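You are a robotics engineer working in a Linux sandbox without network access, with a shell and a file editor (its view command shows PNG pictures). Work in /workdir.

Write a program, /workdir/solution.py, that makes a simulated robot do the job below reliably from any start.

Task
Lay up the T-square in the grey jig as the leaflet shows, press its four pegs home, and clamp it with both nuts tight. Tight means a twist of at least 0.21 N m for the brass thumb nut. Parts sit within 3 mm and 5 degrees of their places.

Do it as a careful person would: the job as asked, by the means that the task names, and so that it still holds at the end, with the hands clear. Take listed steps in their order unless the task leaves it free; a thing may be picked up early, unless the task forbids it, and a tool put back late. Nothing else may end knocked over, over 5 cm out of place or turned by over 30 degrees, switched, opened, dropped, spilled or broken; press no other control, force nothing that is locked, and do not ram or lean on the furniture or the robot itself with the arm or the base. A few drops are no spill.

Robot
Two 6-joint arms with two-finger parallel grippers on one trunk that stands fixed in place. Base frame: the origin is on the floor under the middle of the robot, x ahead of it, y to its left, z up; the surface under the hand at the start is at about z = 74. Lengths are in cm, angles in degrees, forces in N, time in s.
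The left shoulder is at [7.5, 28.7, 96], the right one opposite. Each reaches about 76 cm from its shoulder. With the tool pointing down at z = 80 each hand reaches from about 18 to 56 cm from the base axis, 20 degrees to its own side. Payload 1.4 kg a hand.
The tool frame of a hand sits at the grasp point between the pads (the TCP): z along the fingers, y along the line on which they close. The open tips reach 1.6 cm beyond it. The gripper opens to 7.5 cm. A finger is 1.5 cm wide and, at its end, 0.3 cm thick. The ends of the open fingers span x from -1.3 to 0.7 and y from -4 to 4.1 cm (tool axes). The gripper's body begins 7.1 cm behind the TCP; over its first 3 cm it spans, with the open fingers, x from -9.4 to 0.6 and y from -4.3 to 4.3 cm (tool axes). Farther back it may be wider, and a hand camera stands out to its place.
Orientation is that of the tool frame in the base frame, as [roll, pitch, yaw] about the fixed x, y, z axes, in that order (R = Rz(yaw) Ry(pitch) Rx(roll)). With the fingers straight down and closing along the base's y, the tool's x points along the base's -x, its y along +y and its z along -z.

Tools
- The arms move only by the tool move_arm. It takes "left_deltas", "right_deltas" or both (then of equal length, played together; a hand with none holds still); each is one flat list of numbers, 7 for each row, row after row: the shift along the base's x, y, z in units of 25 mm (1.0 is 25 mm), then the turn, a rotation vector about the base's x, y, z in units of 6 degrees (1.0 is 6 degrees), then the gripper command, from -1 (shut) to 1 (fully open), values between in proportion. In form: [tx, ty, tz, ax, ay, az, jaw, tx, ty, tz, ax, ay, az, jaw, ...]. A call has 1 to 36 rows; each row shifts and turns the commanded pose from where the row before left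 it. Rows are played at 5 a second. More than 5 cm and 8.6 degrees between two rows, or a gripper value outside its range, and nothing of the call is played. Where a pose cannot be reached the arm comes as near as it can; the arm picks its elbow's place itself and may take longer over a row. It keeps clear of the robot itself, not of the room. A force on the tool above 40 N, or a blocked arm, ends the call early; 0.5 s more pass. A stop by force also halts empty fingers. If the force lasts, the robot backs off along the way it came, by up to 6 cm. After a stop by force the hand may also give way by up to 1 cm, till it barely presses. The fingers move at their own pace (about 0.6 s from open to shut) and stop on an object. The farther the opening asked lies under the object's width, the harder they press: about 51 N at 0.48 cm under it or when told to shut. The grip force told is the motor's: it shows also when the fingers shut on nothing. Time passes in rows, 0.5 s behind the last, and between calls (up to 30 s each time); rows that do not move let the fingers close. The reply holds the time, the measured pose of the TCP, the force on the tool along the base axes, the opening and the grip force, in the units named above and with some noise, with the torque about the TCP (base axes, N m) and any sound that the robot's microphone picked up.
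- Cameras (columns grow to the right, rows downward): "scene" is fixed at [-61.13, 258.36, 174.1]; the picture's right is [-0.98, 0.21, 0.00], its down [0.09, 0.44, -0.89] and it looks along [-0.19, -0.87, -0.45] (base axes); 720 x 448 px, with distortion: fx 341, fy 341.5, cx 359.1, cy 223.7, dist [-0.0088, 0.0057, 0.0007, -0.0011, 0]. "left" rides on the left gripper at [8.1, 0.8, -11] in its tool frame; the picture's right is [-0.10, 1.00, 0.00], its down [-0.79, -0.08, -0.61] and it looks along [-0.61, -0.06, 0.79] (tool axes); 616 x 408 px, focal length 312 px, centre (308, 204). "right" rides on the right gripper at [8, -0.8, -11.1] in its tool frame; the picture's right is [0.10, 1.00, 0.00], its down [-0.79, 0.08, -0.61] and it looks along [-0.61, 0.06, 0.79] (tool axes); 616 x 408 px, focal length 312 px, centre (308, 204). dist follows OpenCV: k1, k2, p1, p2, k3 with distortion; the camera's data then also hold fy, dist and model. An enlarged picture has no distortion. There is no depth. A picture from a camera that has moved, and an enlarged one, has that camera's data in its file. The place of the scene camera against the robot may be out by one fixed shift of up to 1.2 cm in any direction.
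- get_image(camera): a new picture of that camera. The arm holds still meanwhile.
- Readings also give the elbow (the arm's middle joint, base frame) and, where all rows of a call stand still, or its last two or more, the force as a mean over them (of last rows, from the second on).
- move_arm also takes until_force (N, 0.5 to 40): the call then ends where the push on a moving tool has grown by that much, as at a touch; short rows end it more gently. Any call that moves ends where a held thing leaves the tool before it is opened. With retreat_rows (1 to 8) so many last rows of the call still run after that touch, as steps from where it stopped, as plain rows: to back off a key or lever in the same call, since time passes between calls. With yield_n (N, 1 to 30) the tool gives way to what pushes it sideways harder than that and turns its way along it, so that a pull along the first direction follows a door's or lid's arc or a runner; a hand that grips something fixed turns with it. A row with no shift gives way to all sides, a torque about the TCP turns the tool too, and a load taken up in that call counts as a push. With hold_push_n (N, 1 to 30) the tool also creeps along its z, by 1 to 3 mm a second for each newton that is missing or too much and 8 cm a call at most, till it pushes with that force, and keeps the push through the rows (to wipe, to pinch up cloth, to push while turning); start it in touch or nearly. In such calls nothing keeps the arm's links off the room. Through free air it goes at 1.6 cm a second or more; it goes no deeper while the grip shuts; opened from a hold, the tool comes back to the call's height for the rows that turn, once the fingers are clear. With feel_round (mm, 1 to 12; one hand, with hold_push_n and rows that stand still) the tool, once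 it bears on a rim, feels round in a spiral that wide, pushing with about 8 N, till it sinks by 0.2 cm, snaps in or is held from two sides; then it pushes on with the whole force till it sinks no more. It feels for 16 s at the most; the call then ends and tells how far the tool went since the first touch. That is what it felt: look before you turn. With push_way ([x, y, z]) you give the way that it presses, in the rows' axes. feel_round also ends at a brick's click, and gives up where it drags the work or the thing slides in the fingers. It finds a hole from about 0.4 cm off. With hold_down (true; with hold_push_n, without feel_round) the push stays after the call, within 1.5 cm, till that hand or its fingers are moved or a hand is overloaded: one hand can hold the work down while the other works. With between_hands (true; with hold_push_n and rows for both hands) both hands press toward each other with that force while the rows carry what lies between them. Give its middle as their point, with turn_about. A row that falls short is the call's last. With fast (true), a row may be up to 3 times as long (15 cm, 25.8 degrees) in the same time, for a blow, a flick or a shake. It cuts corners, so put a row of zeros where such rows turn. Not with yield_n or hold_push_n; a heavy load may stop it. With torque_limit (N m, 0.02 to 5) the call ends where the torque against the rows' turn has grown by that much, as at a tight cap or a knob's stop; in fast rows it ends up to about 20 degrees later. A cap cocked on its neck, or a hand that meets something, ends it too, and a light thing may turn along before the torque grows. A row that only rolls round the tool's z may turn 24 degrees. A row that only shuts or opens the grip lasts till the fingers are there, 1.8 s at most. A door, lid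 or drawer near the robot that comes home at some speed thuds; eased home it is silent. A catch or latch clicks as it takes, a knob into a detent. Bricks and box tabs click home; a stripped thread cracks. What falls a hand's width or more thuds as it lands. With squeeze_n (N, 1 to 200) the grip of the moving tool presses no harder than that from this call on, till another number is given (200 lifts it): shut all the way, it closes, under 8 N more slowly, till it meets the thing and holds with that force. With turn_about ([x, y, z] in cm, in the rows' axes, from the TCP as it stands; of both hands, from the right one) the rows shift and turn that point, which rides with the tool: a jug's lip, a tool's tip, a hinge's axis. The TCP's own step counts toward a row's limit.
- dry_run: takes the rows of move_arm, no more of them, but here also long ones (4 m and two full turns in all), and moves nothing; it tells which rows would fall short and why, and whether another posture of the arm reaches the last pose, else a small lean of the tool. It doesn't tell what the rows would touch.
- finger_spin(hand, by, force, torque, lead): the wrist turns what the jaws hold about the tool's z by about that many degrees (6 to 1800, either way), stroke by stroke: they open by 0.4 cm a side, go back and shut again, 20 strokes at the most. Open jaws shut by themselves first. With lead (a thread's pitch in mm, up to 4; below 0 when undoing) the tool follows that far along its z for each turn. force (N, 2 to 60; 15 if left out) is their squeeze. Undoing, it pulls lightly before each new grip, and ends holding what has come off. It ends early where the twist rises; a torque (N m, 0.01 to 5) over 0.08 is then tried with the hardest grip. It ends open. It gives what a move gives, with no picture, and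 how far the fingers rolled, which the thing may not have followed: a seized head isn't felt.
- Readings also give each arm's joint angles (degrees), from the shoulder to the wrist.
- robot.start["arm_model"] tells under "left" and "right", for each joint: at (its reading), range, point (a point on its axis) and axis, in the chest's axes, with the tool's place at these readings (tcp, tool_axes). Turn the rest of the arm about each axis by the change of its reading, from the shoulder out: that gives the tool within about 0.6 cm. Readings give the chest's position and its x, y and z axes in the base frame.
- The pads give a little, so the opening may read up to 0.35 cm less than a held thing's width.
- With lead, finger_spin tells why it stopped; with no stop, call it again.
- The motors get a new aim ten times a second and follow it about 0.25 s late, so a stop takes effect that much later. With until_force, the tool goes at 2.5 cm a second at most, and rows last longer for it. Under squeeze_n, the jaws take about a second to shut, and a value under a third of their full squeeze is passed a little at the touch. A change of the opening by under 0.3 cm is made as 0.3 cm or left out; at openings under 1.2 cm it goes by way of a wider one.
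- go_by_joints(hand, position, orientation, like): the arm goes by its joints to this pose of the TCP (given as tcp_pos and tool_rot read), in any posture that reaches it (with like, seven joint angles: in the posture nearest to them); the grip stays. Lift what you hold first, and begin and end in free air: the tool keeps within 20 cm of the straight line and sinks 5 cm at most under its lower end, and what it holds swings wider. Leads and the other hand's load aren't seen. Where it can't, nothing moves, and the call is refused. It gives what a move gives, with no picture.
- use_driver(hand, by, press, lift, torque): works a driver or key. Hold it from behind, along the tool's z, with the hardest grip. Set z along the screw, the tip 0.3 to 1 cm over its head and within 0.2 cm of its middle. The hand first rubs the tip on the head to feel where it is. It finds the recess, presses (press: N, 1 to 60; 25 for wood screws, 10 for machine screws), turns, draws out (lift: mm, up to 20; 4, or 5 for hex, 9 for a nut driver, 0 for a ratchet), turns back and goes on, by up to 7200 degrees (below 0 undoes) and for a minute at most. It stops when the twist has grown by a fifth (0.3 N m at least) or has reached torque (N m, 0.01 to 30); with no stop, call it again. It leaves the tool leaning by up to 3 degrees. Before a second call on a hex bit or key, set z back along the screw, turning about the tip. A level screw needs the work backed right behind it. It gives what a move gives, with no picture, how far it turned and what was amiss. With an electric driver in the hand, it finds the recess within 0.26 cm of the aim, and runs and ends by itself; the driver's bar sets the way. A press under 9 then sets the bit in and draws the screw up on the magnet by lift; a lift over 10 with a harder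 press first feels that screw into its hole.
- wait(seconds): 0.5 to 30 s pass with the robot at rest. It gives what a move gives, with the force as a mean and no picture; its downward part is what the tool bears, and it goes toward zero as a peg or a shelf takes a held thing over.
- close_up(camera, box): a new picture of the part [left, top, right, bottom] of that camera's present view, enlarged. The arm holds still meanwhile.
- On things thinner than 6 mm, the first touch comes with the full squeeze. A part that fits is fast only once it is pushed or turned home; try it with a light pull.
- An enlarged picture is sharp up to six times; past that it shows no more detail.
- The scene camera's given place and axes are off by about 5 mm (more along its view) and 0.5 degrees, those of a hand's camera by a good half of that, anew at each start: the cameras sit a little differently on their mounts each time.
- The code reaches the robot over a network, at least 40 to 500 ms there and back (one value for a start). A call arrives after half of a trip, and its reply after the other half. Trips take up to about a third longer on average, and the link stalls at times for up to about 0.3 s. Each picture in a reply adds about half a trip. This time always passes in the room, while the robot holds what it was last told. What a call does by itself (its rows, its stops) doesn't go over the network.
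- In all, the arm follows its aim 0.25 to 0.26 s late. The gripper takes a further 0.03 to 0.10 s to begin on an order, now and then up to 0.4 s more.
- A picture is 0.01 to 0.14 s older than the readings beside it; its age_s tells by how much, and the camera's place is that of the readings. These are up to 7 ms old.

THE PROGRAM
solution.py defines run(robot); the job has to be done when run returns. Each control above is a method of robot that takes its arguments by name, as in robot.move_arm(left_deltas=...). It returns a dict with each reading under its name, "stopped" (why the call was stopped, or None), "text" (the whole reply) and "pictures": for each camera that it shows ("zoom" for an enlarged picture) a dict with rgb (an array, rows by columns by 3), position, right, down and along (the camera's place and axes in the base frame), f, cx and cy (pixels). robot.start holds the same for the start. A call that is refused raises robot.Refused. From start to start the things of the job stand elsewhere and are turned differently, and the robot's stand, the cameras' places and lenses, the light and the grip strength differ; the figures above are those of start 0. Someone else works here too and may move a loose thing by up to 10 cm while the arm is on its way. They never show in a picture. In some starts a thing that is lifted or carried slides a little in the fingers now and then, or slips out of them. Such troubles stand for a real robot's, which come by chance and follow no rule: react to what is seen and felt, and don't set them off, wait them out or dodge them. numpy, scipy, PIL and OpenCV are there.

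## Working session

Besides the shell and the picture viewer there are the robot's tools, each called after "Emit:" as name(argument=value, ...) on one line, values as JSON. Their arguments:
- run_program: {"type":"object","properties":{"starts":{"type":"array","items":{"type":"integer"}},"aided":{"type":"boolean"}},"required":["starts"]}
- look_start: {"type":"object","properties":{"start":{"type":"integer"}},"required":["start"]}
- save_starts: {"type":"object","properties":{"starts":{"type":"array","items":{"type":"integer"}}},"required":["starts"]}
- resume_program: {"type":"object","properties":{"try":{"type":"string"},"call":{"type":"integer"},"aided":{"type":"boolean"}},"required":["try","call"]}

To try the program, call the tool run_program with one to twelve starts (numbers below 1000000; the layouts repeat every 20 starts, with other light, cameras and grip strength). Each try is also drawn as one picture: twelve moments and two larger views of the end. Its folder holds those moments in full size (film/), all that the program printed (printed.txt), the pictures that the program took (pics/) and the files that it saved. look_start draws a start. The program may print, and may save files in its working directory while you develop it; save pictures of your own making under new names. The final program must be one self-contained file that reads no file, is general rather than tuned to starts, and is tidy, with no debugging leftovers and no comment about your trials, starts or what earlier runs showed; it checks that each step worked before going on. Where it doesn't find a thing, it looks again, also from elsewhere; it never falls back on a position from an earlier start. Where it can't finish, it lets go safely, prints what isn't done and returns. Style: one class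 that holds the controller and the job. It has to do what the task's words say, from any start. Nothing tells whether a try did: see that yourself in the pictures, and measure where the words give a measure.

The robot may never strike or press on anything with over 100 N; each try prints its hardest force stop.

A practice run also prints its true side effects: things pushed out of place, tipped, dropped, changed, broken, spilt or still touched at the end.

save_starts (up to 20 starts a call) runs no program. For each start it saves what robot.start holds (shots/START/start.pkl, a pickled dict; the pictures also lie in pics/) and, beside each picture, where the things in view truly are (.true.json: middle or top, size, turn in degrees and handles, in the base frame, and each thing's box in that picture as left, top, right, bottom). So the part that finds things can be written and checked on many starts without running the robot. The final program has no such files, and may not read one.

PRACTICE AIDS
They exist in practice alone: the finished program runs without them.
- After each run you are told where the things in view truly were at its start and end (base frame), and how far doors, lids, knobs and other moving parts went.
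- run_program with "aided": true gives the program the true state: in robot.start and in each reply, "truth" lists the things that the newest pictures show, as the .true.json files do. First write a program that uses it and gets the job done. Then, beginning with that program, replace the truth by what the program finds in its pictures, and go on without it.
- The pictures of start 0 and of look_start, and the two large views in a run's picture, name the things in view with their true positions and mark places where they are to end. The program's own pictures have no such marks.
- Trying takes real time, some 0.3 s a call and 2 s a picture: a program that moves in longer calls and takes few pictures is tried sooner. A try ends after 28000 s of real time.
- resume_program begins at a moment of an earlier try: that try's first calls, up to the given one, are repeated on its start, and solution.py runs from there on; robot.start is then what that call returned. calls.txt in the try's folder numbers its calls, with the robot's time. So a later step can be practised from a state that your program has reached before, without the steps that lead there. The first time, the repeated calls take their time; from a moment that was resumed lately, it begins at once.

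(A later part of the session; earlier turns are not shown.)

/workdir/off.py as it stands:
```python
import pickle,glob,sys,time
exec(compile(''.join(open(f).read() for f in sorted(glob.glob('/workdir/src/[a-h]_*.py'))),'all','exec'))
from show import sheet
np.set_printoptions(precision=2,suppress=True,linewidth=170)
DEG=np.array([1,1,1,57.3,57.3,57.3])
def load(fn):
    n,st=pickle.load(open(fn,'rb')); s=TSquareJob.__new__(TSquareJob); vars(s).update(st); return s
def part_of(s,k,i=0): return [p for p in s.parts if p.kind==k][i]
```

View /workdir/v/a.png

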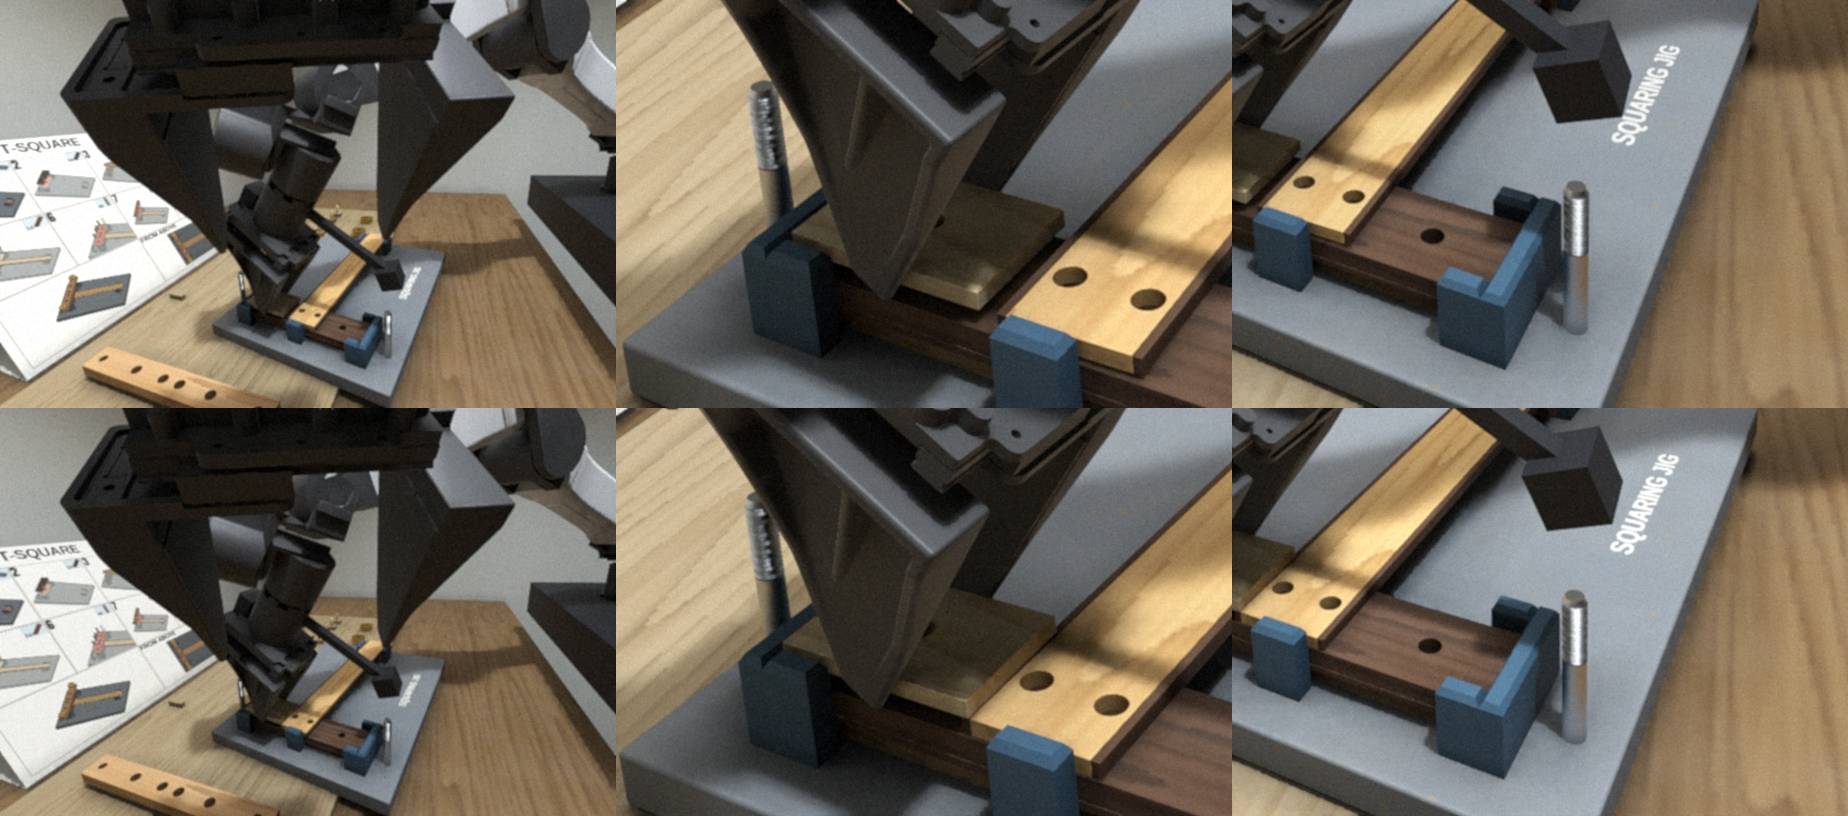

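```bash
cd /workdir; for s in 42 43 44 50; do echo == $s; grep -n -B5 -A8 "MISHAP.*nut" runs/052_start$s/log.txt | cut -c1-170; done; python vs.py 052_start41 733:01,771:01 2 1.4
```

```text
== 42
368-  off_seat nut [0.04 0.  ] [-0.02 -0.03  0.    0.   -0.   -0.56]
369-  IN nut [-9.8  11.5   6.55] 150.0 
370-== checkpoint 19 call 692 t 1245.7
371-## STEP 19 run the far nut down cpu 133 real 18:54:20 rss 196
372-   see [698] l nut 0.28/7 [-0.06  0.24  0.46 -0.09 -0.24 -3.64]
373:!! MISHAP 698 RuntimeError('the nut is not where it was') ['run_down', 'work_nut', 'see_nut', 'see_loose']
374-   see [703] l jig 0.79/7 [-0.04 -0.01  0.    0.06 -0.24  0.11]
375-   see [707] l nut 0.84/7 [ 0.35 -0.01  0.02  0.24 -0.12 -5.76]
376-   sw 711 0 90.0 88.1 2.75 [-0.01 -0.04 -0.28] [-2.2  1.1  0.7] 0.06
377-   sw 717 88 90.0 88.9 2.75 [ 0.14 -0.05 -0.18] [-3.9  1.1  0.2] 0.06
378-   sw 723 177 90.0 88.4 2.75 [-0.11  0.25 -0.48] [-3.   1.2 -0.6] 0.07
379-   sw 729 266 90.0 88.7 2.75 [-0.02 -0.18 -0.49] [-2.4  0.3 -0.1] 0.05
380-   sw 735 355 90.0 89.1 2.75 [ 0.06 -0.15 -0.31] [-1.7  0.  -0.5] 0.06
381-   sw 743 444 90.0 88.5 2.73 [-0.15  0.1  -0.75] [-2.9 -0.2  0. ] 0.07
== 43
386-   sw 825 1234 90.0 87.9 2.74 [ 0.17  0.42 -0.22] [-3.1  0.6  0.3] 0.07
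387-   sw 831 1322 90.0 88.7 2.76 [ 0.17  0.4  -0.26] [-4.   1.4 -0.8] 0.07
388-   sw 837 1411 90.0 88.9 2.74 [ 0.13  0.46 -0.23] [-4.6  1.7 -0.1] 0.05
389-   sw 843 1500 90.0 87.9 2.76 [ 0.15  0.43 -0.25] [-4.   1.5 -0.3] 0.08
390-   see [848] l nut 0.33/7 [-0.21  0.    0.13 -0.73 -0.49 -2.64]
391:!! MISHAP 848 RuntimeError('the nut is not where it was') ['run_down', 'work_nut', 'see_nut', 'see_loose']
392-   see [854] l jig 0.81/7 [-0.02 -0.01 -0.    0.   -0.2   0.03]
393-   see [858] l nut 0.87/3 [ 0.22  0.06  0.05  0.19 -0.19 -6.82]
394-   sw 862 1588 90.0 88.0 2.76 [ 0.18  0.34 -0.33] [-5.   2.   1.1] 0.04
395-   sw 869 1676 90.0 88.3 2.76 [ 0.17  0.14 -0.19] [-4.4  1.8  0.3] 0.09
396-   sw 875 1765 90.0 88.2 2.76 [ 0.17  0.25 -0.22] [-4.4  1.2 -0.5] 0.06
397-   sw 881 1853 90.0 89.1 2.74 [ 0.16  0.14 -0.2 ] [-4.2  1.4 -0.7] 0.03
398-   sw 887 1942 75.0 73.8 2.74 [ 0.12  0.28 -0.21] [-3.4  1.4  0.9] 0.09
399-== checkpoint 20 call 890 t 1282.4
== 44
309-== checkpoint 18 call 608 t 1061.5
310-## STEP 18 set the near nut on cpu 106 real 18:50:17 rss 197
311-  grip nut 1.0 right [-0.3  0.   0.5] 2 at [ 48.3 -38.1  74.9] 0
312-   see [612] r nut 0.78/7 [-0.19 -0.11  0.17 -0.11  0.06  5.92]
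313-   see [615] r nut 0.18/7 [ 0.01  0.39  0.02 -0.05  0.05 -0.65]
314:!! MISHAP 615 RuntimeError('the nut is not where it was') ['lay', 'fetch', 'g', 'pick', 'see_loose']
315-   search nut [(1.12, [47.3, -30.2, 75.1], 20)]
316-   search nut [(1.12, [46.7, -30.4, 76.0], 20)]
317-   lying 621 nut 0.71 [ 47.56 -30.05  74.87] 19.7 [0.01 0.02]
318-  seek nut [ 48.11 -38.21  75.07] 5.9 -> [ 47.56 -30.05  74.87] 19.7 0.0
319-  grip nut 1.0 right [-0.3  0.   0.5] 2 at [ 47.56 -30.05  74.87] 20
320-   see [625] r nut 0.86/7 [-0.01  0.3   0.18 -0.09  0.06 -5.03]
321-   see [628] r nut 0.85/7 [-0.07 -0.12  0.04 -0.05  0.06 -0.95]
322-   see [632] r nut 0.74/7 [ 0.14 -0.02  0.06  0.01 -0.06  0.04]
== 50
440-   sw 856 265 90.0 88.3 2.74 [0.13 0.1  0.12] [-3.2  1.2  0.2] 0.05
441-   sw 862 353 90.0 87.8 2.74 [ 0.1   0.6  -0.81] [-2.6  1.4 -0.5] 0.1
442-   sw 867 441 90.0 87.9 2.74 [ 0.11  0.28 -0.21] [-3.8  1.3 -0.3] 0.04
443-   see [872] l nut 0.80/7 [ 0.01 -0.29  0.03 -0.33  0.27  3.01]
444-   sw 875 529 90.0 88.0 2.74 [ 0.08  0.38 -0.23] [-2.9  1.6  0.2] 0.07
445:!! MISHAP 880 RuntimeError('the nut is not between the fingers') ['run_down', 'work_nut']
446-   see [887] l nut 0.82/7 [ 0.    0.22  0.16 -0.09  0.31  4.22]
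447-   sw 893 616 90.0 88.0 2.74 [ 0.11  0.1  -0.38] [-3.9  1.8 -0.5] 0.06
448-   sw 900 704 90.0 87.8 2.74 [ 0.05  0.39 -0.16] [-3.2  1.5  1.5] 0.06
449-   sw 907 792 90.0 87.8 2.74 [ 0.1   0.13 -0.09] [-2.9  1.5 -0.4] 0.05
450-   sw 914 881 90.0 88.1 2.74 [ 0.11  0.26 -0.25] [-4.1  1.  -0.9] 0.02
451-   sw 920 969 90.0 87.9 2.74 [ 0.11  0.24 -0.34] [-3.3  2.  -1.4] 0.09
452-   sw 926 1056 90.0 88.0 2.74 [ 0.1   0.1  -0.16] [-3.3  0.5  0. ] 0.07
453-   see [931] l nut 0.83/7 [ 0.   -0.24 -0.13 -0.3   0.32  3.08]
```

View /workdir/v/a.png

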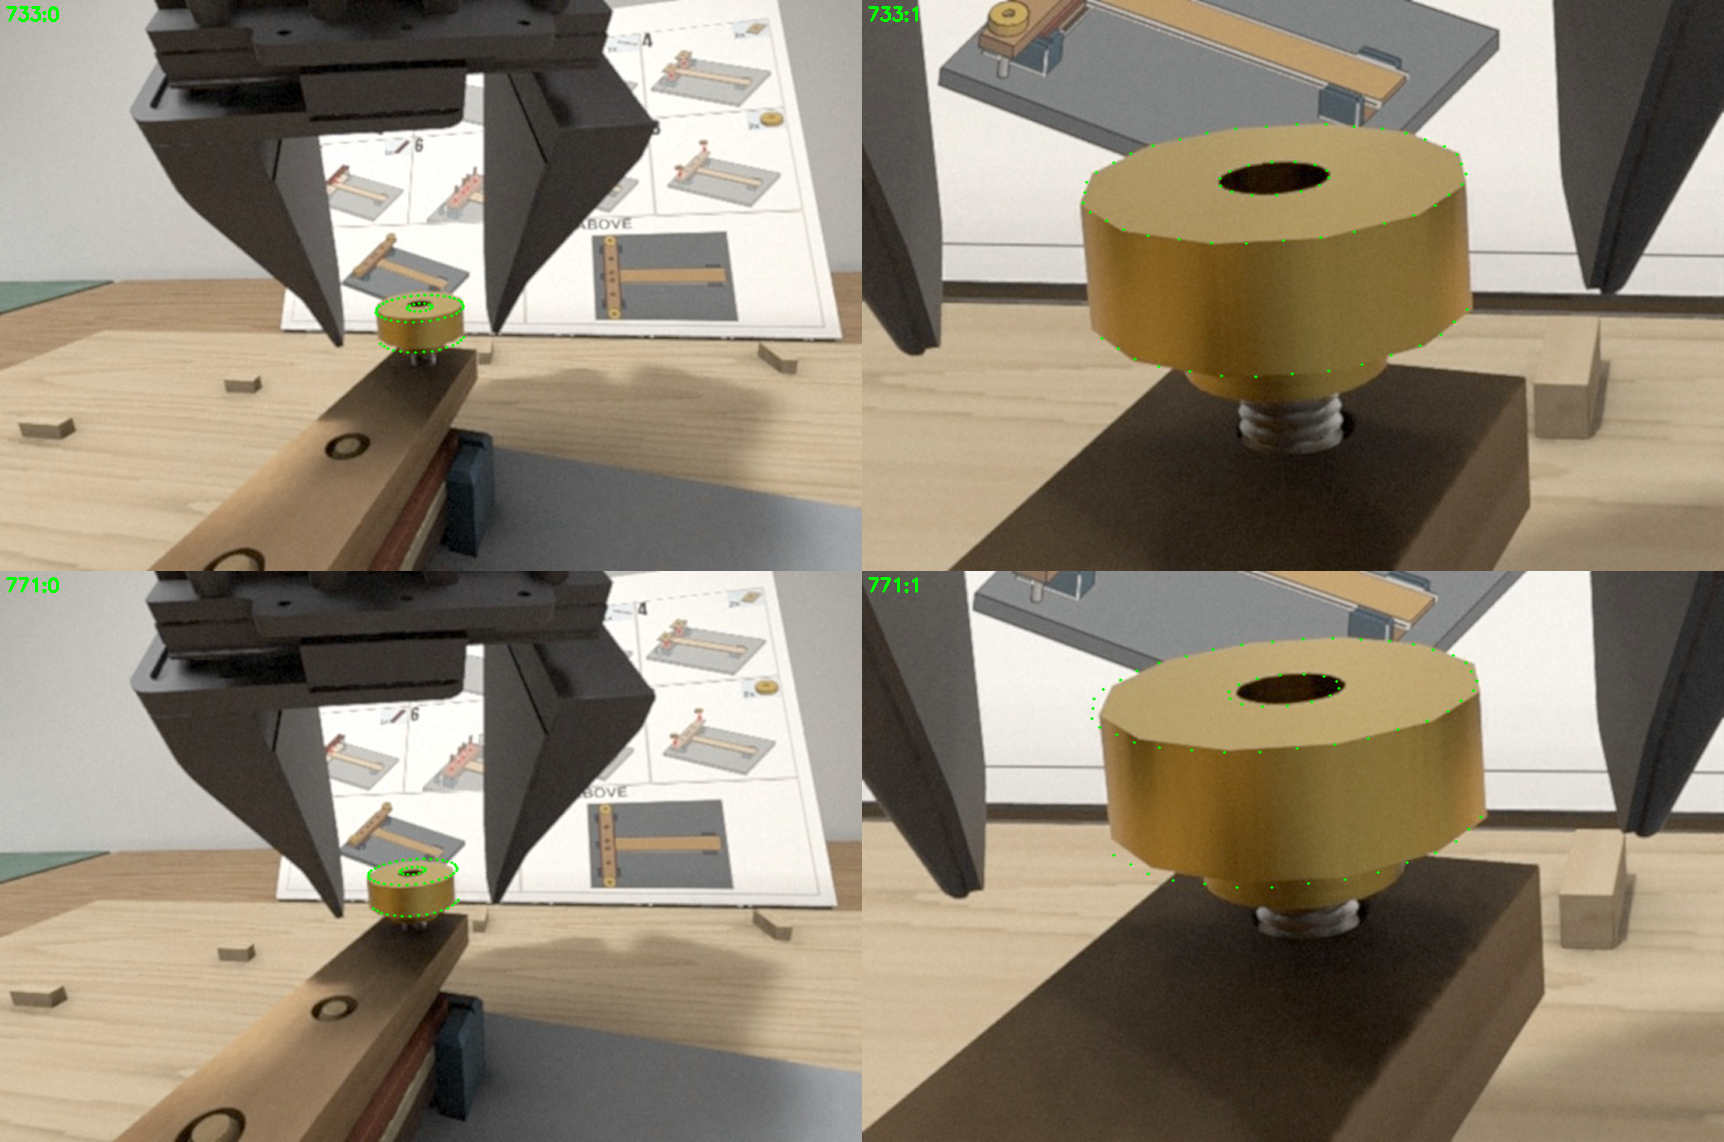

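```bash
cd /workdir; for d in runs/052_start*; do echo == $d; awk '/## STEP 16/,/## STEP 17/' $d/log.txt | grep -E "grip|line_up|off_seat|MISHAP" | cut -c1-130; done
```

```text
== runs/052_start40
  grip bar 0.53 left [-3.    0.    0.25] 14 at [57.15 16.2  75.8 ] 0
  line_up calls 558-570 13s 1.1895779363279837
  off_seat bar [0.13 2.69] [ 0.13 -0.04  2.57 -0.3  -0.71  0.04]
!! MISHAP 574 RuntimeError('the bar stands on the edge of its place') ['lay', 'insert']
  line_up calls 577-595 18s 1.0288330912996995
  off_seat bar [0.15 2.7 ] [ 0.14 -0.    2.58 -0.06 -0.72  0.1 ]
!! MISHAP 599 RuntimeError('the bar stands on the edge of its place') ['lay', 'insert']
  line_up calls 602-620 18s 1.1167943512081824
  off_seat bar [0.1  2.63] [ 0.05 -0.06  2.5  -0.54 -0.72 -0.1 ]
!! MISHAP 624 RuntimeError('the bar stands on the edge of its place') ['lay', 'insert']
  line_up calls 627-639 11s 1.0096308741599513
  off_seat bar [0.14 1.24] [-0.12  0.07  1.22  0.06  0.11 -0.  ]
  off_seat bar [0.06 0.14] [ 0.05  0.04  0.07  0.05 -0.41 -0.03]
  off_seat bar [0.08 0.01] [ 0.07  0.03  0.01  0.   -0.02 -0.08]
== runs/052_start41
  grip bar 0.51 left [-0.5   0.    0.25] 30 at [57.45 15.75 75.8 ] -1
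  line_up calls 584-595 12s 1.1867060839605443
  off_seat bar [0.08 1.81] [-0.06 -0.04  1.74  0.09  0.4  -0.02]
  off_seat bar [0.06 0.12] [-0.01 -0.06  0.07 -0.16 -0.26 -0.  ]
  off_seat bar [0.12 0.02] [ 0.08 -0.08  0.01 -0.    0.04 -0.03]
== runs/052_start42
  grip bar 0.5 left [-3.    0.    0.25] 18 at [58.5  13.65 75.8 ] -2
  line_up calls 577-601 38s 1.2560111766943651
  off_seat bar [0.13 1.45] [-0.13  0.04  1.4   0.01  0.32 -0.  ]
  off_seat bar [0.08 0.11] [ 0.05  0.06  0.07  0.12 -0.27  0.03]
  off_seat bar [0.1  0.01] [ 0.08  0.04  0.01 -0.    0.   -0.07]
== runs/052_start43
  grip bar 0.51 left [-3.    0.    0.25] 14 at [58.05 15.6  75.8 ] -1
  line_up calls 556-568 13s 0.9967096495540805
  off_seat bar [0.14 2.7 ] [ 0.14  0.01  2.57 -0.04 -0.72 -0.07]
!! MISHAP 572 RuntimeError('the bar stands on the edge of its place') ['lay', 'insert']
  line_up calls 575-617 52s 1.284991807415236
  off_seat bar [0.18 1.66] [-0.12  0.11  1.59  0.32  0.43  0.16]
  off_seat bar [0.14 0.19] [-0.09  0.1   0.15  0.03  0.23  0.08]
  off_seat bar [0.12 0.01] [-0.07  0.07  0.01  0.   -0.02  0.15]
== runs/052_start44
  grip bar 0.53 left [-3.    0.    0.25] 14 at [57.75 15.   75.8 ] -1
  line_up calls 543-555 16s 1.337806149941831
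  off_seat bar [0.14 1.62] [-0.12  0.05  1.57 -0.12  0.28 -0.12]
  off_seat bar [0.09 0.03] [-0.01  0.06  0.02 -0.16 -0.02 -0.15]
  off_seat bar [0.08 0.01] [-0.    0.05  0.01  0.   -0.01 -0.14]
== runs/052_start45
  grip bar 0.51 left [-3.    0.    0.25] 14 at [57.   14.85 75.8 ] -1
  line_up calls 610-625 20s 0.9268390964360225
  off_seat bar [0.2  1.64] [-0.13  0.11  1.59  0.03  0.28  0.29]
  off_seat bar [0.09 0.17] [ 0.02  0.06  0.1   0.29 -0.43  0.14]
  off_seat bar [0.09 0.02] [ 0.07  0.04  0.01  0.   -0.01  0.05]
== runs/052_start46
  grip bar 0.53 left [-3.    0.    0.25] 14 at [56.4  14.85 75.8 ] -1
  line_up calls 621-635 20s 1.2926852778115678
  off_seat bar [0.12 1.77] [-0.12  0.01  1.73  0.36  0.25  0.09]
  off_seat bar [0.08 0.15] [ 0.05 -0.03  0.08  0.16 -0.43  0.2 ]
  off_seat bar [0.09 0.02] [ 0.07 -0.04  0.02 -0.   -0.01  0.02]
== runs/052_start47
  grip bar 0.51 left [-0.5   0.    0.25] 34 at [58.65 14.4  75.8 ] -2
  line_up calls 539-576 60s 1.2128900105779237
  off_seat bar [0.23 2.44] [ 0.21 -0.09  2.4  -0.22 -0.19 -0.07]
!! MISHAP 580 RuntimeError('the bar stands on the edge of its place') ['lay', 'insert']
  line_up calls 583-595 13s 1.2894462429175315
  off_seat bar [0.24 1.67] [-0.22  0.06  1.52  1.02  0.84  0.19]
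  off_seat bar [0.1  0.08] [ 0.07 -0.06  0.04  0.16 -0.2  -0.07]
  off_seat bar [0.08 0.01] [ 0.05 -0.06  0.01  0.   -0.02 -0.04]
== runs/052_start48
  grip bar 0.52 left [-0.5   0.    0.25] 26 at [57.  15.3 75.8] -1
  line_up calls 643-658 20s 0.8831931222024476
  off_seat bar [0.06 1.78] [-0.05  0.01  1.72 -0.14  0.36  0.06]
  off_seat bar [0.1  0.14] [-0.06  0.06  0.09  0.03 -0.31  0.15]
  off_seat bar [ 0.12 -0.01] [ 0.05  0.08 -0.01  0.    0.02  0.14]
== runs/052_start49
== runs/052_start50
  grip bar 0.53 left [-3.    0.    0.25] 10 at [56.1  16.05 75.8 ] 0
  line_up calls 706-727 31s 1.3203173921741418
  off_seat bar [0.16 1.4 ] [-0.1   0.12  1.28  0.8   0.7   0.06]
  off_seat bar [0.14 0.14] [-0.1   0.08  0.1   0.34 -0.2   0.11]
  off_seat bar [0.12 0.03] [-0.07  0.08  0.02 -0.    0.03 -0.11]
== runs/052_start51
  grip bar 0.53 left [-3.    0.    0.25] 10 at [56.85 16.65 75.8 ] 0
  line_up calls 531-551 32s 1.3178778962846813
  off_seat bar [0.11 1.78] [-0.11  0.    1.73  1.12  0.3  -0.06]
  off_seat bar [0.1  0.27] [-0.08 -0.04  0.11  0.34 -0.91 -0.12]
  off_seat bar [0.07 0.06] [ 0.01 -0.04  0.05 -0.   -0.08 -0.15]
```

```bash
cd /workdir; awk '/## STEP 16/,/## STEP 17/' runs/052_start40/log.txt | cut -c1-130 | head -64
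```

```text
## STEP 16 lay the bar cpu 106 real 18:43:54 rss 197
  grip bar 0.53 left [-3.    0.    0.25] 14 at [57.15 16.2  75.8 ] 0
   see [552] l bar 0.86/7 [-0.06 -0.01 -0.11  0.03 -0.11 -0.2 ]
   see [555] l bar 0.79/7 [-0.03  0.05 -0.02  0.12 -0.12 -0.01]
   see [558] l bar 0.85/7 [-0.02 -0.02 -0.05  0.05  0.18  0.28]
  pick calls 548-558 11s
   see [563] l jig 0.84/7 [ 0.05 -0.16 -0.46 -1.71 -0.17  0.58]
   see [563] l bar 0.91/3 [ 0.    0.02 -0.03 -0.25  0.02  0.01]
   see [570] l jig 0.84/7 [-0.05 -0.03 -0.04  0.07  0.15 -0.04]
   see [570] l bar 0.91/3 [-0.   -0.    0.01 -0.1  -0.   -0.02]
  line_up calls 558-570 13s 1.1895779363279837
   see [574] l jig 0.84/7 [-0.15  0.01 -0.07  0.09  0.7  -0.01]
   see [574] l bar 0.90/3 [ 0.    0.   -0.01 -0.    0.21 -0.02]
  off_seat bar [0.13 2.69] [ 0.13 -0.04  2.57 -0.3  -0.71  0.04]
!! MISHAP 574 RuntimeError('the bar stands on the edge of its place') ['lay', 'insert']
   see [582] l jig 0.85/7 [ 0.06 -0.01  0.   -0.19 -0.46 -0.05]
   see [582] l bar 0.91/3 [-0.    0.   -0.   -0.06 -0.   -0.  ]
   see [589] l jig 0.83/7 [ 0.12  0.    0.05  0.06 -0.34  0.08]
   see [589] l bar 0.90/3 [-0.   -0.    0.01 -0.   -0.01 -0.03]
   see [595] l jig 0.83/7 [-0.07 -0.02  0.07  0.09  0.36  0.05]
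   see [595] l bar 0.91/3 [ 0.    0.   -0.01  0.01  0.02 -0.02]
  line_up calls 577-595 18s 1.0288330912996995
   see [599] l jig 0.83/7 [-0.1   0.01 -0.11  0.01  0.43 -0.1 ]
   see [599] l bar 0.91/3 [ 0.   -0.   -0.    0.02  0.21 -0.02]
  off_seat bar [0.15 2.7 ] [ 0.14 -0.    2.58 -0.06 -0.72  0.1 ]
!! MISHAP 599 RuntimeError('the bar stands on the edge of its place') ['lay', 'insert']
   see [607] l jig 0.85/7 [ 0.03 -0.07  0.03 -0.15 -0.25 -0.07]
   see [607] l bar 0.91/3 [-0.    0.    0.    0.02  0.   -0.02]
   see [614] l jig 0.84/7 [ 0.13  0.1   0.06  0.11 -0.23  0.17]
   see [614] l bar 0.91/3 [-0.   -0.    0.01  0.01 -0.01 -0.02]
   see [620] l jig 0.83/7 [-0.07  0.02  0.07  0.09  0.19  0.06]
   see [620] l bar 0.91/3 [ 0.    0.   -0.   -0.05  0.   -0.  ]
  line_up calls 602-620 18s 1.1167943512081824
   see [624] l jig 0.84/7 [-0.05  0.01 -0.16 -0.05  0.31 -0.07]
   see [624] l bar 0.91/3 [ 0.    0.   -0.01  0.   -0.2  -0.02]
  off_seat bar [0.1  2.63] [ 0.05 -0.06  2.5  -0.54 -0.72 -0.1 ]
!! MISHAP 624 RuntimeError('the bar stands on the edge of its place') ['lay', 'insert']
   see [632] l jig 0.84/7 [ 0.11 -0.03 -0.05 -0.2  -0.74 -0.14]
   see [632] l bar 0.91/3 [ 0.    0.   -0.   -0.03 -0.02 -0.  ]
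   see [639] l jig 0.83/7 [ 0.04  0.01  0.09  0.16 -0.03  0.17]
   see [639] l bar 0.90/3 [-0.   -0.    0.01 -0.02 -0.09 -0.01]
  line_up calls 627-639 11s 1.0096308741599513
   see [643] l jig 0.82/7 [-0.17 -0.02  0.06  0.01  0.66 -0.2 ]
   see [643] l bar 0.90/3 [-0.   -0.    0.    0.08 -0.02 -0.03]
  off_seat bar [0.14 1.24] [-0.12  0.07  1.22  0.06  0.11 -0.  ]
   see [647] l jig 0.81/7 [-0.01  0.04 -0.05  0.02 -0.18  0.17]
   see [647] l bar 0.88/3 [ 0.02  0.   -0.   -0.01 -0.48 -0.02]
  off_seat bar [0.06 0.14] [ 0.05  0.04  0.07  0.05 -0.41 -0.03]
   see [653] l jig 0.82/7 [ 0.13  0.03  0.26  0.27 -0.59  0.04]
   see [653] l bar 0.88/3 [ 0.07  0.03  0.01  0.   -0.02 -0.08]
  off_seat bar [0.08 0.01] [ 0.07  0.03  0.01  0.   -0.02 -0.08]
  IN bar [ 0.07 11.53  4.65] -0.08 
== checkpoint 17 call 653 t 910.3
## STEP 17 set the far nut on cpu 116 real 18:46:28 rss 197
```

```bash
cd /workdir; grep -h -B1 "MISHAP.*edge" runs/052_start*/log.txt | grep off_seat | cut -c1-130; echo; for k in "dark cheek" "red cheek" nut; do echo $k; for d in runs/052_start*; do grep "off_seat $k" $d/log.txt | head -1 | cut -c1-130; done; done; awk '/## STEP 12/,/## STEP 13/' runs/052_start50/log.txt | cut -c1-170
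```

```text
  off_seat bar [0.13 2.69] [ 0.13 -0.04  2.57 -0.3  -0.71  0.04]
  off_seat bar [0.15 2.7 ] [ 0.14 -0.    2.58 -0.06 -0.72  0.1 ]
  off_seat bar [0.1  2.63] [ 0.05 -0.06  2.5  -0.54 -0.72 -0.1 ]
  off_seat peg [0.17 1.81] [-0.17  0.01  1.81 -0.22 -0.08  0.14]
  off_seat bar [0.14 2.7 ] [ 0.14  0.01  2.57 -0.04 -0.72 -0.07]
  off_seat peg [0.04 1.65] [ 0.    0.04  1.65 -0.42 -0.09  0.16]
  off_seat bar [0.23 2.44] [ 0.21 -0.09  2.4  -0.22 -0.19 -0.07]
  off_seat dark cheek [0.11 1.64] [-0.08  0.04  1.58  0.24  0.44 -0.28]
  off_seat peg [2.   1.86] [ 0.39  1.96  1.86 -5.12  1.67  0.14]
  off_seat peg [0.04 1.65] [-0.01  0.04  1.65 -0.26  0.65  0.22]

dark cheek
  off_seat dark cheek [0.05 1.08] [-0.03  0.04  1.02 -0.17  0.5   0.05]
  off_seat dark cheek [0.07 1.35] [-0.05  0.01  1.25  0.74  0.83 -0.3 ]
  off_seat dark cheek [0.05 1.05] [-0.05 -0.02  0.98 -0.14  0.57 -0.01]
  off_seat dark cheek [0.05 1.31] [-0.05 -0.    1.2   0.16  0.87  0.03]
  off_seat dark cheek [0.06 0.92] [-0.04  0.02  0.81  1.23  0.89 -0.17]
  off_seat dark cheek [0.07 1.13] [-0.06  0.01  1.04 -0.95  0.65 -0.26]
  off_seat dark cheek [0.04 1.05] [-0.03 -0.01  0.95  0.49  0.82 -0.07]
  off_seat dark cheek [0.04 0.94] [-0.02  0.03  0.88  0.99  0.48 -0.03]
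  off_seat dark cheek [0.11 1.64] [-0.08  0.04  1.58  0.24  0.44 -0.28]
  off_seat dark cheek [0.07 1.07] [-0.06  0.03  0.94 -0.15  1.04 -0.13]
  off_seat dark cheek [0.06 1.11] [-0.06 -0.01  1.    0.15  0.84  0.01]
  off_seat dark cheek [0.06 0.85] [-0.04  0.04  0.79  0.31  0.46  0.03]
red cheek
  off_seat red cheek [0.03 0.16] [ 0.01 -0.    0.15 -0.43 -0.05 -0.22]
  off_seat red cheek [0.07 0.17] [-0.06  0.01  0.12 -0.15  0.37 -0.18]
  off_seat red cheek [0.1  0.13] [-0.09  0.04  0.09 -0.1   0.34 -0.14]
  off_seat red cheek [0.05 0.09] [-0.04 -0.02  0.05  0.41  0.31 -0.04]
  off_seat red cheek [0.04 0.21] [ 0.01  0.02  0.19 -0.06 -0.2   0.15]
  off_seat red cheek [0.08 0.08] [-0.07  0.04  0.07 -0.79  0.08 -0.01]
  off_seat red cheek [0.05 0.03] [ 0.05  0.01  0.01  0.04 -0.12  0.05]
  off_seat red cheek [0.03 0.03] [-0.01 -0.03  0.02  0.26 -0.12 -0.01]
  off_seat red cheek [0.1  0.21] [-0.07  0.05  0.19 -0.11  0.16  0.16]
  off_seat red cheek [0.05 0.2 ] [-0.01 -0.02  0.19 -0.41 -0.08 -0.24]
  off_seat red cheek [0.02 0.09] [-0.   -0.01  0.09 -0.66  0.04 -0.06]
nut
  off_seat nut [0.05 0.02] [ 0.05 -0.01  0.02  0.11 -0.15  0.78]
  off_seat nut [0.06 0.03] [ 0.02 -0.06  0.03  0.34 -0.5  -0.06]
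  off_seat nut [0.03 0.02] [ 0.03 -0.    0.02  0.2  -0.15  0.06]
  off_seat nut [0.07 0.05] [-0.07 -0.    0.05 -0.09 -0.09 -0.27]
  off_seat nut [0.03 0.04] [-0.02  0.02  0.04  0.37 -0.2   0.05]
  off_seat nut [0.08 0.05] [-0.08 -0.02  0.05  0.18 -0.1   0.59]
  off_seat nut [0.09 0.07] [-0.09  0.    0.07  0.04 -0.09 -0.54]
  off_seat nut [0.03 0.04] [-0.03 -0.    0.04  0.13 -0.2  -0.2 ]
  off_seat nut [0.02 0.04] [ 0.02 -0.02  0.04  0.4  -0.18  0.66]
  off_seat nut [0.07 0.05] [-0.07 -0.01  0.05  0.23 -0.02  0.46]
  off_seat nut [0.04 0.04] [-0.01 -0.04  0.04  0.42 -0.42 -0.13]
## STEP 12 set peg 3 in cpu 86 real 18:40:44 rss 196
  grip peg 0.93 right [-0.25  0.    2.  ] 22 at [ 56.4 -36.8  74.9] 0
   see [475] r peg 0.69/7 [ 0.25 -0.04  0.17 -0.03 -0.03  0.03]
   see [478] r peg 0.81/7 [-0.13  0.19 -0.13 -0.08 -0.05 -0.01]
   see [484] r peg 0.58/7 [-0.16 -0.02  0.03  0.05  0.12 -0.02]
   see [484] r peg 0.57/7 [-0.21 -0.02  0.09  0.06 -0.45 -0.02]
   see [484] r peg 0.59/7 [-0.08 -0.02  0.16  0.06 -0.42 -0.01]
   see [484] r peg 0.56/7 [-0.22 -0.02  0.07  0.05 -0.71 -0.02]
   see [484] r peg 0.58/7 [-0.01 -0.02  0.16  0.05  0.08 -0.01]
   see [484] r peg 0.56/7 [-0.41 -0.02 -0.06  0.05 -0.6  -0.03]
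   see [484] r peg 0.60/7 [ 0.19 -0.02  0.34  0.05 -0.16 -0.  ]
   see [484] r peg 0.50/7 [-0.52 -0.02 -0.15  0.05 -0.55 -0.04]
   see [484] r peg 0.65/7 [ 0.19 -0.    0.27  0.03 -0.4  -0.  ]
  pick calls 471-484 20s
   see [488] r jig 0.77/7 [-0.    0.15 -0.03 -0.56  0.51  0.2 ]
   see [490] l jig 0.66/7 [-0.41 -0.15 -0.53 -0.2   0.34  0.3 ]
   see [490, 488] l peg 0.74/7 [ 0.09  0.02 -0.38 -0.4   3.02  0.01]
   see [502] r jig 0.77/7 [ 0.05 -0.18  0.01 -0.1   0.03 -0.27]
   see [504] l jig 0.67/7 [-0.45  0.01 -0.58 -0.06  0.35  0.49]
   see [504, 502] l peg 0.76/7 [ 0.03 -0.   -0.04 -0.09  2.94  0.01]
   see [512] r jig 0.80/7 [-0.22  0.05 -0.03 -0.1   0.14  0.27]
   see [514] l jig 0.68/7 [-0.14 -0.15 -0.63 -0.15  0.18  0.22]
   see [514, 512] l peg 0.76/7 [ 0.02 -0.01 -0.02 -0.06  2.91  0.01]
   see [522] r jig 0.79/7 [ 0.11 -0.14  0.06 -0.08 -0.12 -0.02]
   see [524] l jig 0.67/7 [-0.26 -0.01 -0.7  -0.07  0.4   0.04]
   see [524, 522] l peg 0.76/7 [-0.06  0.01  0.05 -0.04 -0.78  0.01]
   see [536] r jig 0.81/7 [-0.03 -0.01 -0.03 -0.07  0.18 -0.1 ]
   see [538] l jig 0.68/7 [-0.24  0.03 -0.68 -0.03  0.3   0.25]
   see [538, 536] l peg 0.76/7 [-0.06  0.01  0.14  0.04  2.51 -0.  ]
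  line_up calls 484-538 89s 3.082643071243272
   see [541] r jig 0.80/7 [-0.08 -0.01 -0.19 -0.13  0.15  0.09]
  off_seat peg [ 4.67 -1.2 ] [ 1.49 -4.43 -1.2  -3.04  1.55 -0.09]
!! MISHAP 541 RuntimeError('the right hand cannot get to [45.4  4.4 82.1]') ['set_peg', 'press', 'trace']
   see [548] r jig 0.77/7 [ 0.6   0.9   0.42  0.55 -0.57 -0.23]
   see [550] l jig 0.65/7 [-0.8  -0.85 -0.85 -0.25  0.65  0.43]
   see [550, 548] l peg 0.00/0 [ 0.  0.  0. -0. -0.  0.]
   see [550, 548] l peg 0.00/0 [ 0.  0.  0. -0. -0.  0.]
   see [550, 548] l peg 0.00/0 [ 0.  0.  0. -0. -0.  0.]
   see [550, 548] l peg 0.00/0 [ 0.  0.  0. -0. -0.  0.]
   see [550, 548] l peg 0.00/0 [ 0.  0.  0. -0. -0.  0.]
   see [550, 548] l peg 0.00/0 [ 0.  0.  0. -0. -0.  0.]
   see [550, 548] l peg 0.00/0 [ 0.  0.  0. -0. -0.  0.]
   see [550, 548] l peg 0.00/0 [ 0.  0.  0. -0. -0.  0.]
   see [550, 548] l peg 0.00/0 [ 0.  0.  0. -0. -0.  0.]
!! MISHAP 550 RuntimeError('the peg is not as it was in the fingers') ['set_peg', 'g', 'line_up', 'see_work', 'see_held']
   see [554] r peg 0.75/7 [-0.   -0.03  0.04  0.08  0.01 -0.02]
   see [558] r jig 0.75/7 [-0.23 -0.29 -0.2  -0.32  0.2  -0.06]
   see [560] l jig 0.68/7 [-0.56 -0.62 -0.71  0.02  0.49  0.44]
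   see [560, 558] l peg 0.00/0 [ 0.  0.  0. -0. -0. -0.]
   see [560, 558] l peg 0.00/0 [ 0.  0.  0. -0. -0. -0.]
   see [560, 558] l peg 0.00/0 [ 0.  0.  0. -0. -0. -0.]
   see [560, 558] l peg 0.00/0 [ 0.  0.  0. -0. -0. -0.]
   see [560, 558] l peg 0.00/0 [ 0.  0.  0. -0. -0. -0.]
   see [560, 558] l peg 0.00/0 [ 0.  0.  0. -0. -0. -0.]
   see [560, 558] l peg 0.00/0 [ 0.  0.  0. -0. -0. -0.]
   see [560, 558] l peg 0.00/0 [ 0.  0.  0. -0. -0. -0.]
   see [560, 558] l peg 0.00/0 [ 0.  0.  0. -0. -0. -0.]
!! MISHAP 560 RuntimeError('the peg is not as it was in the fingers') ['set_peg', 'g', 'line_up', 'see_work', 'see_held']
   see [564] r peg 0.77/7 [ 0.03  0.   -0.05 -0.01  0.07  0.  ]
   see [568] r jig 0.75/7 [ 0.15  0.17  0.13  0.04 -0.26 -0.08]
   see [570] l jig 0.68/7 [-0.7  -0.78 -0.83 -0.05  0.7   0.59]
   see [570, 568] l peg 0.00/0 [ 0.  0. -0.  0.  0. -0.]
   see [570, 568] l peg 0.00/0 [ 0.  0. -0.  0.  0. -0.]
   see [570, 568] l peg 0.00/0 [ 0.  0. -0.  0.  0. -0.]
   see [570, 568] l peg 0.00/0 [ 0.  0. -0.  0.  0. -0.]
   see [570, 568] l peg 0.00/0 [ 0.  0. -0.  0.  0. -0.]
   see [570, 568] l peg 0.00/0 [ 0.  0. -0.  0.  0. -0.]
   see [570, 568] l peg 0.00/0 [ 0.  0. -0.  0.  0. -0.]
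   see [570, 568] l peg 0.77/7 [-0.58  0.02  0.04  0.03 -1.21 -0.02]
   see [582] r jig 0.77/7 [-0.32 -0.81 -0.18  0.25  0.54  0.21]
   see [584] l jig 0.66/7 [-0.43  0.16 -0.53 -0.38  0.16  0.29]
   see [584, 582] l peg 0.76/7 [ 0.16 -0.   -0.06  0.2  -3.93 -0.12]
   see [596] r jig 0.76/7 [ 0.01  0.    0.03  0.   -0.05 -0.05]
   see [598] l jig 0.65/7 [-0.44  0.16 -0.55 -0.4   0.25  0.32]
   see [598, 596] l peg 0.75/7 [ 0.    0.    0.01  0.14 -0.58 -0.08]
  line_up calls 564-598 52s 1.019113082187797
   see [601] r jig 0.77/7 [-0.11  0.01 -0.17  0.32 -0.17 -0.26]
  off_seat peg [0.07 1.33] [-0.07 -0.    1.33 -0.18 -0.15  0.29]
  off_seat peg [0.12 0.58] [ 0.04  0.11  0.58  0.02 -0.   -0.06]
   [snd] 608 ['heard: snap']
  drive calls 602-611 16s
  IN peg [-1.06 11.51  2.85] 75.0 
== checkpoint 13 call 611 t 994.5
## STEP 13 press peg 3 home cpu 108 real 18:50:37 rss 196
```

```bash
cd /workdir; awk '/## STEP 12/,/## STEP 13/' runs/052_start48/log.txt | cut -c1-170; python vs.py 052_start50 478:1,484:0,490:1,538:1,541:0,584:1 3 1
```

```text
## STEP 12 set peg 3 in cpu 111 real 18:39:42 rss 195
  grip peg 0.95 right [-0.25  0.    2.  ] 18 at [ 56.4 -37.6  74.9] 0
   see [468] r peg 0.70/7 [ 0.17 -0.12  0.17 -0.07 -0.03  0.06]
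   see [471] r peg 0.83/7 [-0.15  0.2  -0.12 -0.09 -0.03 -0.03]
   see [475] r peg 0.56/7 [-0.1  -0.03  0.13  0.04  0.08 -0.01]
   see [475] r peg 0.57/7 [-0.17 -0.03  0.19  0.05 -0.81 -0.02]
   see [475] r peg 0.56/7 [-0.05 -0.03  0.21  0.05 -0.02 -0.01]
   see [475] r peg 0.52/7 [-0.24 -0.03  0.17  0.05 -0.88 -0.02]
   see [475] r peg 0.58/7 [ 0.03 -0.03  0.26  0.05 -0.05 -0.01]
   see [475] r peg 0.55/7 [-0.34 -0.02  0.02  0.05 -0.7  -0.03]
   see [475] r peg 0.57/7 [-0.01 -0.02  0.22  0.02 -0.28 -0.  ]
   see [475] r peg 0.52/7 [-0.47 -0.02 -0.11  0.05 -0.42 -0.04]
   see [475] r peg 0.62/7 [-0.08  0.    0.13 -0.04 -0.33 -0.  ]
  pick calls 464-475 20s
   see [479] r jig 0.72/7 [ 0.3  -0.06  0.04 -0.74  0.86 -0.09]
   see [481] l jig 0.61/7 [-0.33  0.1  -0.44 -0.53 -0.04  0.5 ]
   see [481, 479] l peg 0.74/7 [ 0.53 -0.02 -0.35 -0.27  4.94 -0.02]
   see [493] r jig 0.73/7 [-0.21  0.05 -0.11 -0.49  0.15  0.18]
   see [495] l jig 0.61/7 [-0.08  0.01 -0.32 -0.21 -0.25  0.45]
   see [495, 493] l peg 0.75/7 [-0.02 -0.    0.05 -0.31  1.85  0.01]
   see [500] r jig 0.72/7 [ 0.07  0.19  0.23  0.25 -0.36 -0.  ]
   see [502] l jig 0.62/7 [-0.17 -0.19 -0.56 -0.47  0.12  0.43]
   see [502, 500] l peg 0.74/7 [-0.07  0.01  0.24  0.12  3.53 -0.01]
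   see [514] r jig 0.68/7 [-0.03 -0.2  -0.12 -0.35  0.15 -0.21]
   see [516] l jig 0.64/7 [-0.14 -0.02 -0.44 -0.22 -0.04  0.59]
   see [516, 514] l peg 0.78/7 [-0.28  0.   -0.19  0.17  7.06 -0.04]
   see [528] r jig 0.70/7 [-0.47 -0.43 -0.24 -0.22  0.04 -0.02]
   see [530] l jig 0.65/7 [ 0.4   0.28 -0.28 -0.13 -0.17  0.7 ]
   see [530, 528] l peg 0.81/7 [-0.07  0.01  0.05  0.12  0.82 -0.03]
  line_up calls 475-530 96s 2.9335908544016105
   see [533] r jig 0.69/7 [ 0.08  0.31 -0.12  0.5  -0.19  0.26]
  off_seat peg [2.   1.86] [ 0.39  1.96  1.86 -5.12  1.67  0.14]
!! MISHAP 533 RuntimeError('the peg stands on the edge of its hole') ['set_peg']
   see [540] r jig 0.79/7 [0.25 0.15 0.31 0.19 0.22 0.3 ]
   see [542] l jig 0.67/7 [ 0.02 -0.04 -0.41 -0.66 -0.09  0.14]
   see [542, 540] l peg 0.81/7 [-0.04  0.01  0.08  0.02  1.8  -0.01]
   see [554] r jig 0.78/7 [ 0.05 -0.08  0.01  0.15 -0.07 -0.07]
   see [556] l jig 0.67/7 [-0.03  0.04 -0.43 -0.8   0.01  0.15]
   see [556, 554] l peg 0.75/7 [-0.02  0.    0.02  0.14  0.37 -0.05]
   see [562] r jig 0.78/7 [-0.03  0.03  0.02  0.03 -0.03  0.06]
   see [564] l jig 0.67/7 [-0.02  0.02 -0.44 -0.82  0.03  0.12]
   see [564, 562] l peg 0.72/7 [ 0.01  0.   -0.01  0.05 -0.29 -0.02]
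  line_up calls 536-564 43s 0.9413081967781882
   see [567] r jig 0.74/7 [-0.1  -0.04 -0.16  0.09 -0.01 -0.1 ]
  off_seat peg [0.04 1.3 ] [-0.03  0.02  1.3  -0.01  0.32  0.14]
  off_seat peg [0.07 0.55] [-0.04 -0.06  0.55 -0.09 -0.12 -0.02]
   [snd] 571 ['heard: snap']
  drive calls 568-574 10s
  IN peg [-1.1  11.52  2.85] 75.0 
== checkpoint 13 call 574 t 1017.5
## STEP 13 press peg 3 home cpu 129 real 18:48:33 rss 195
```

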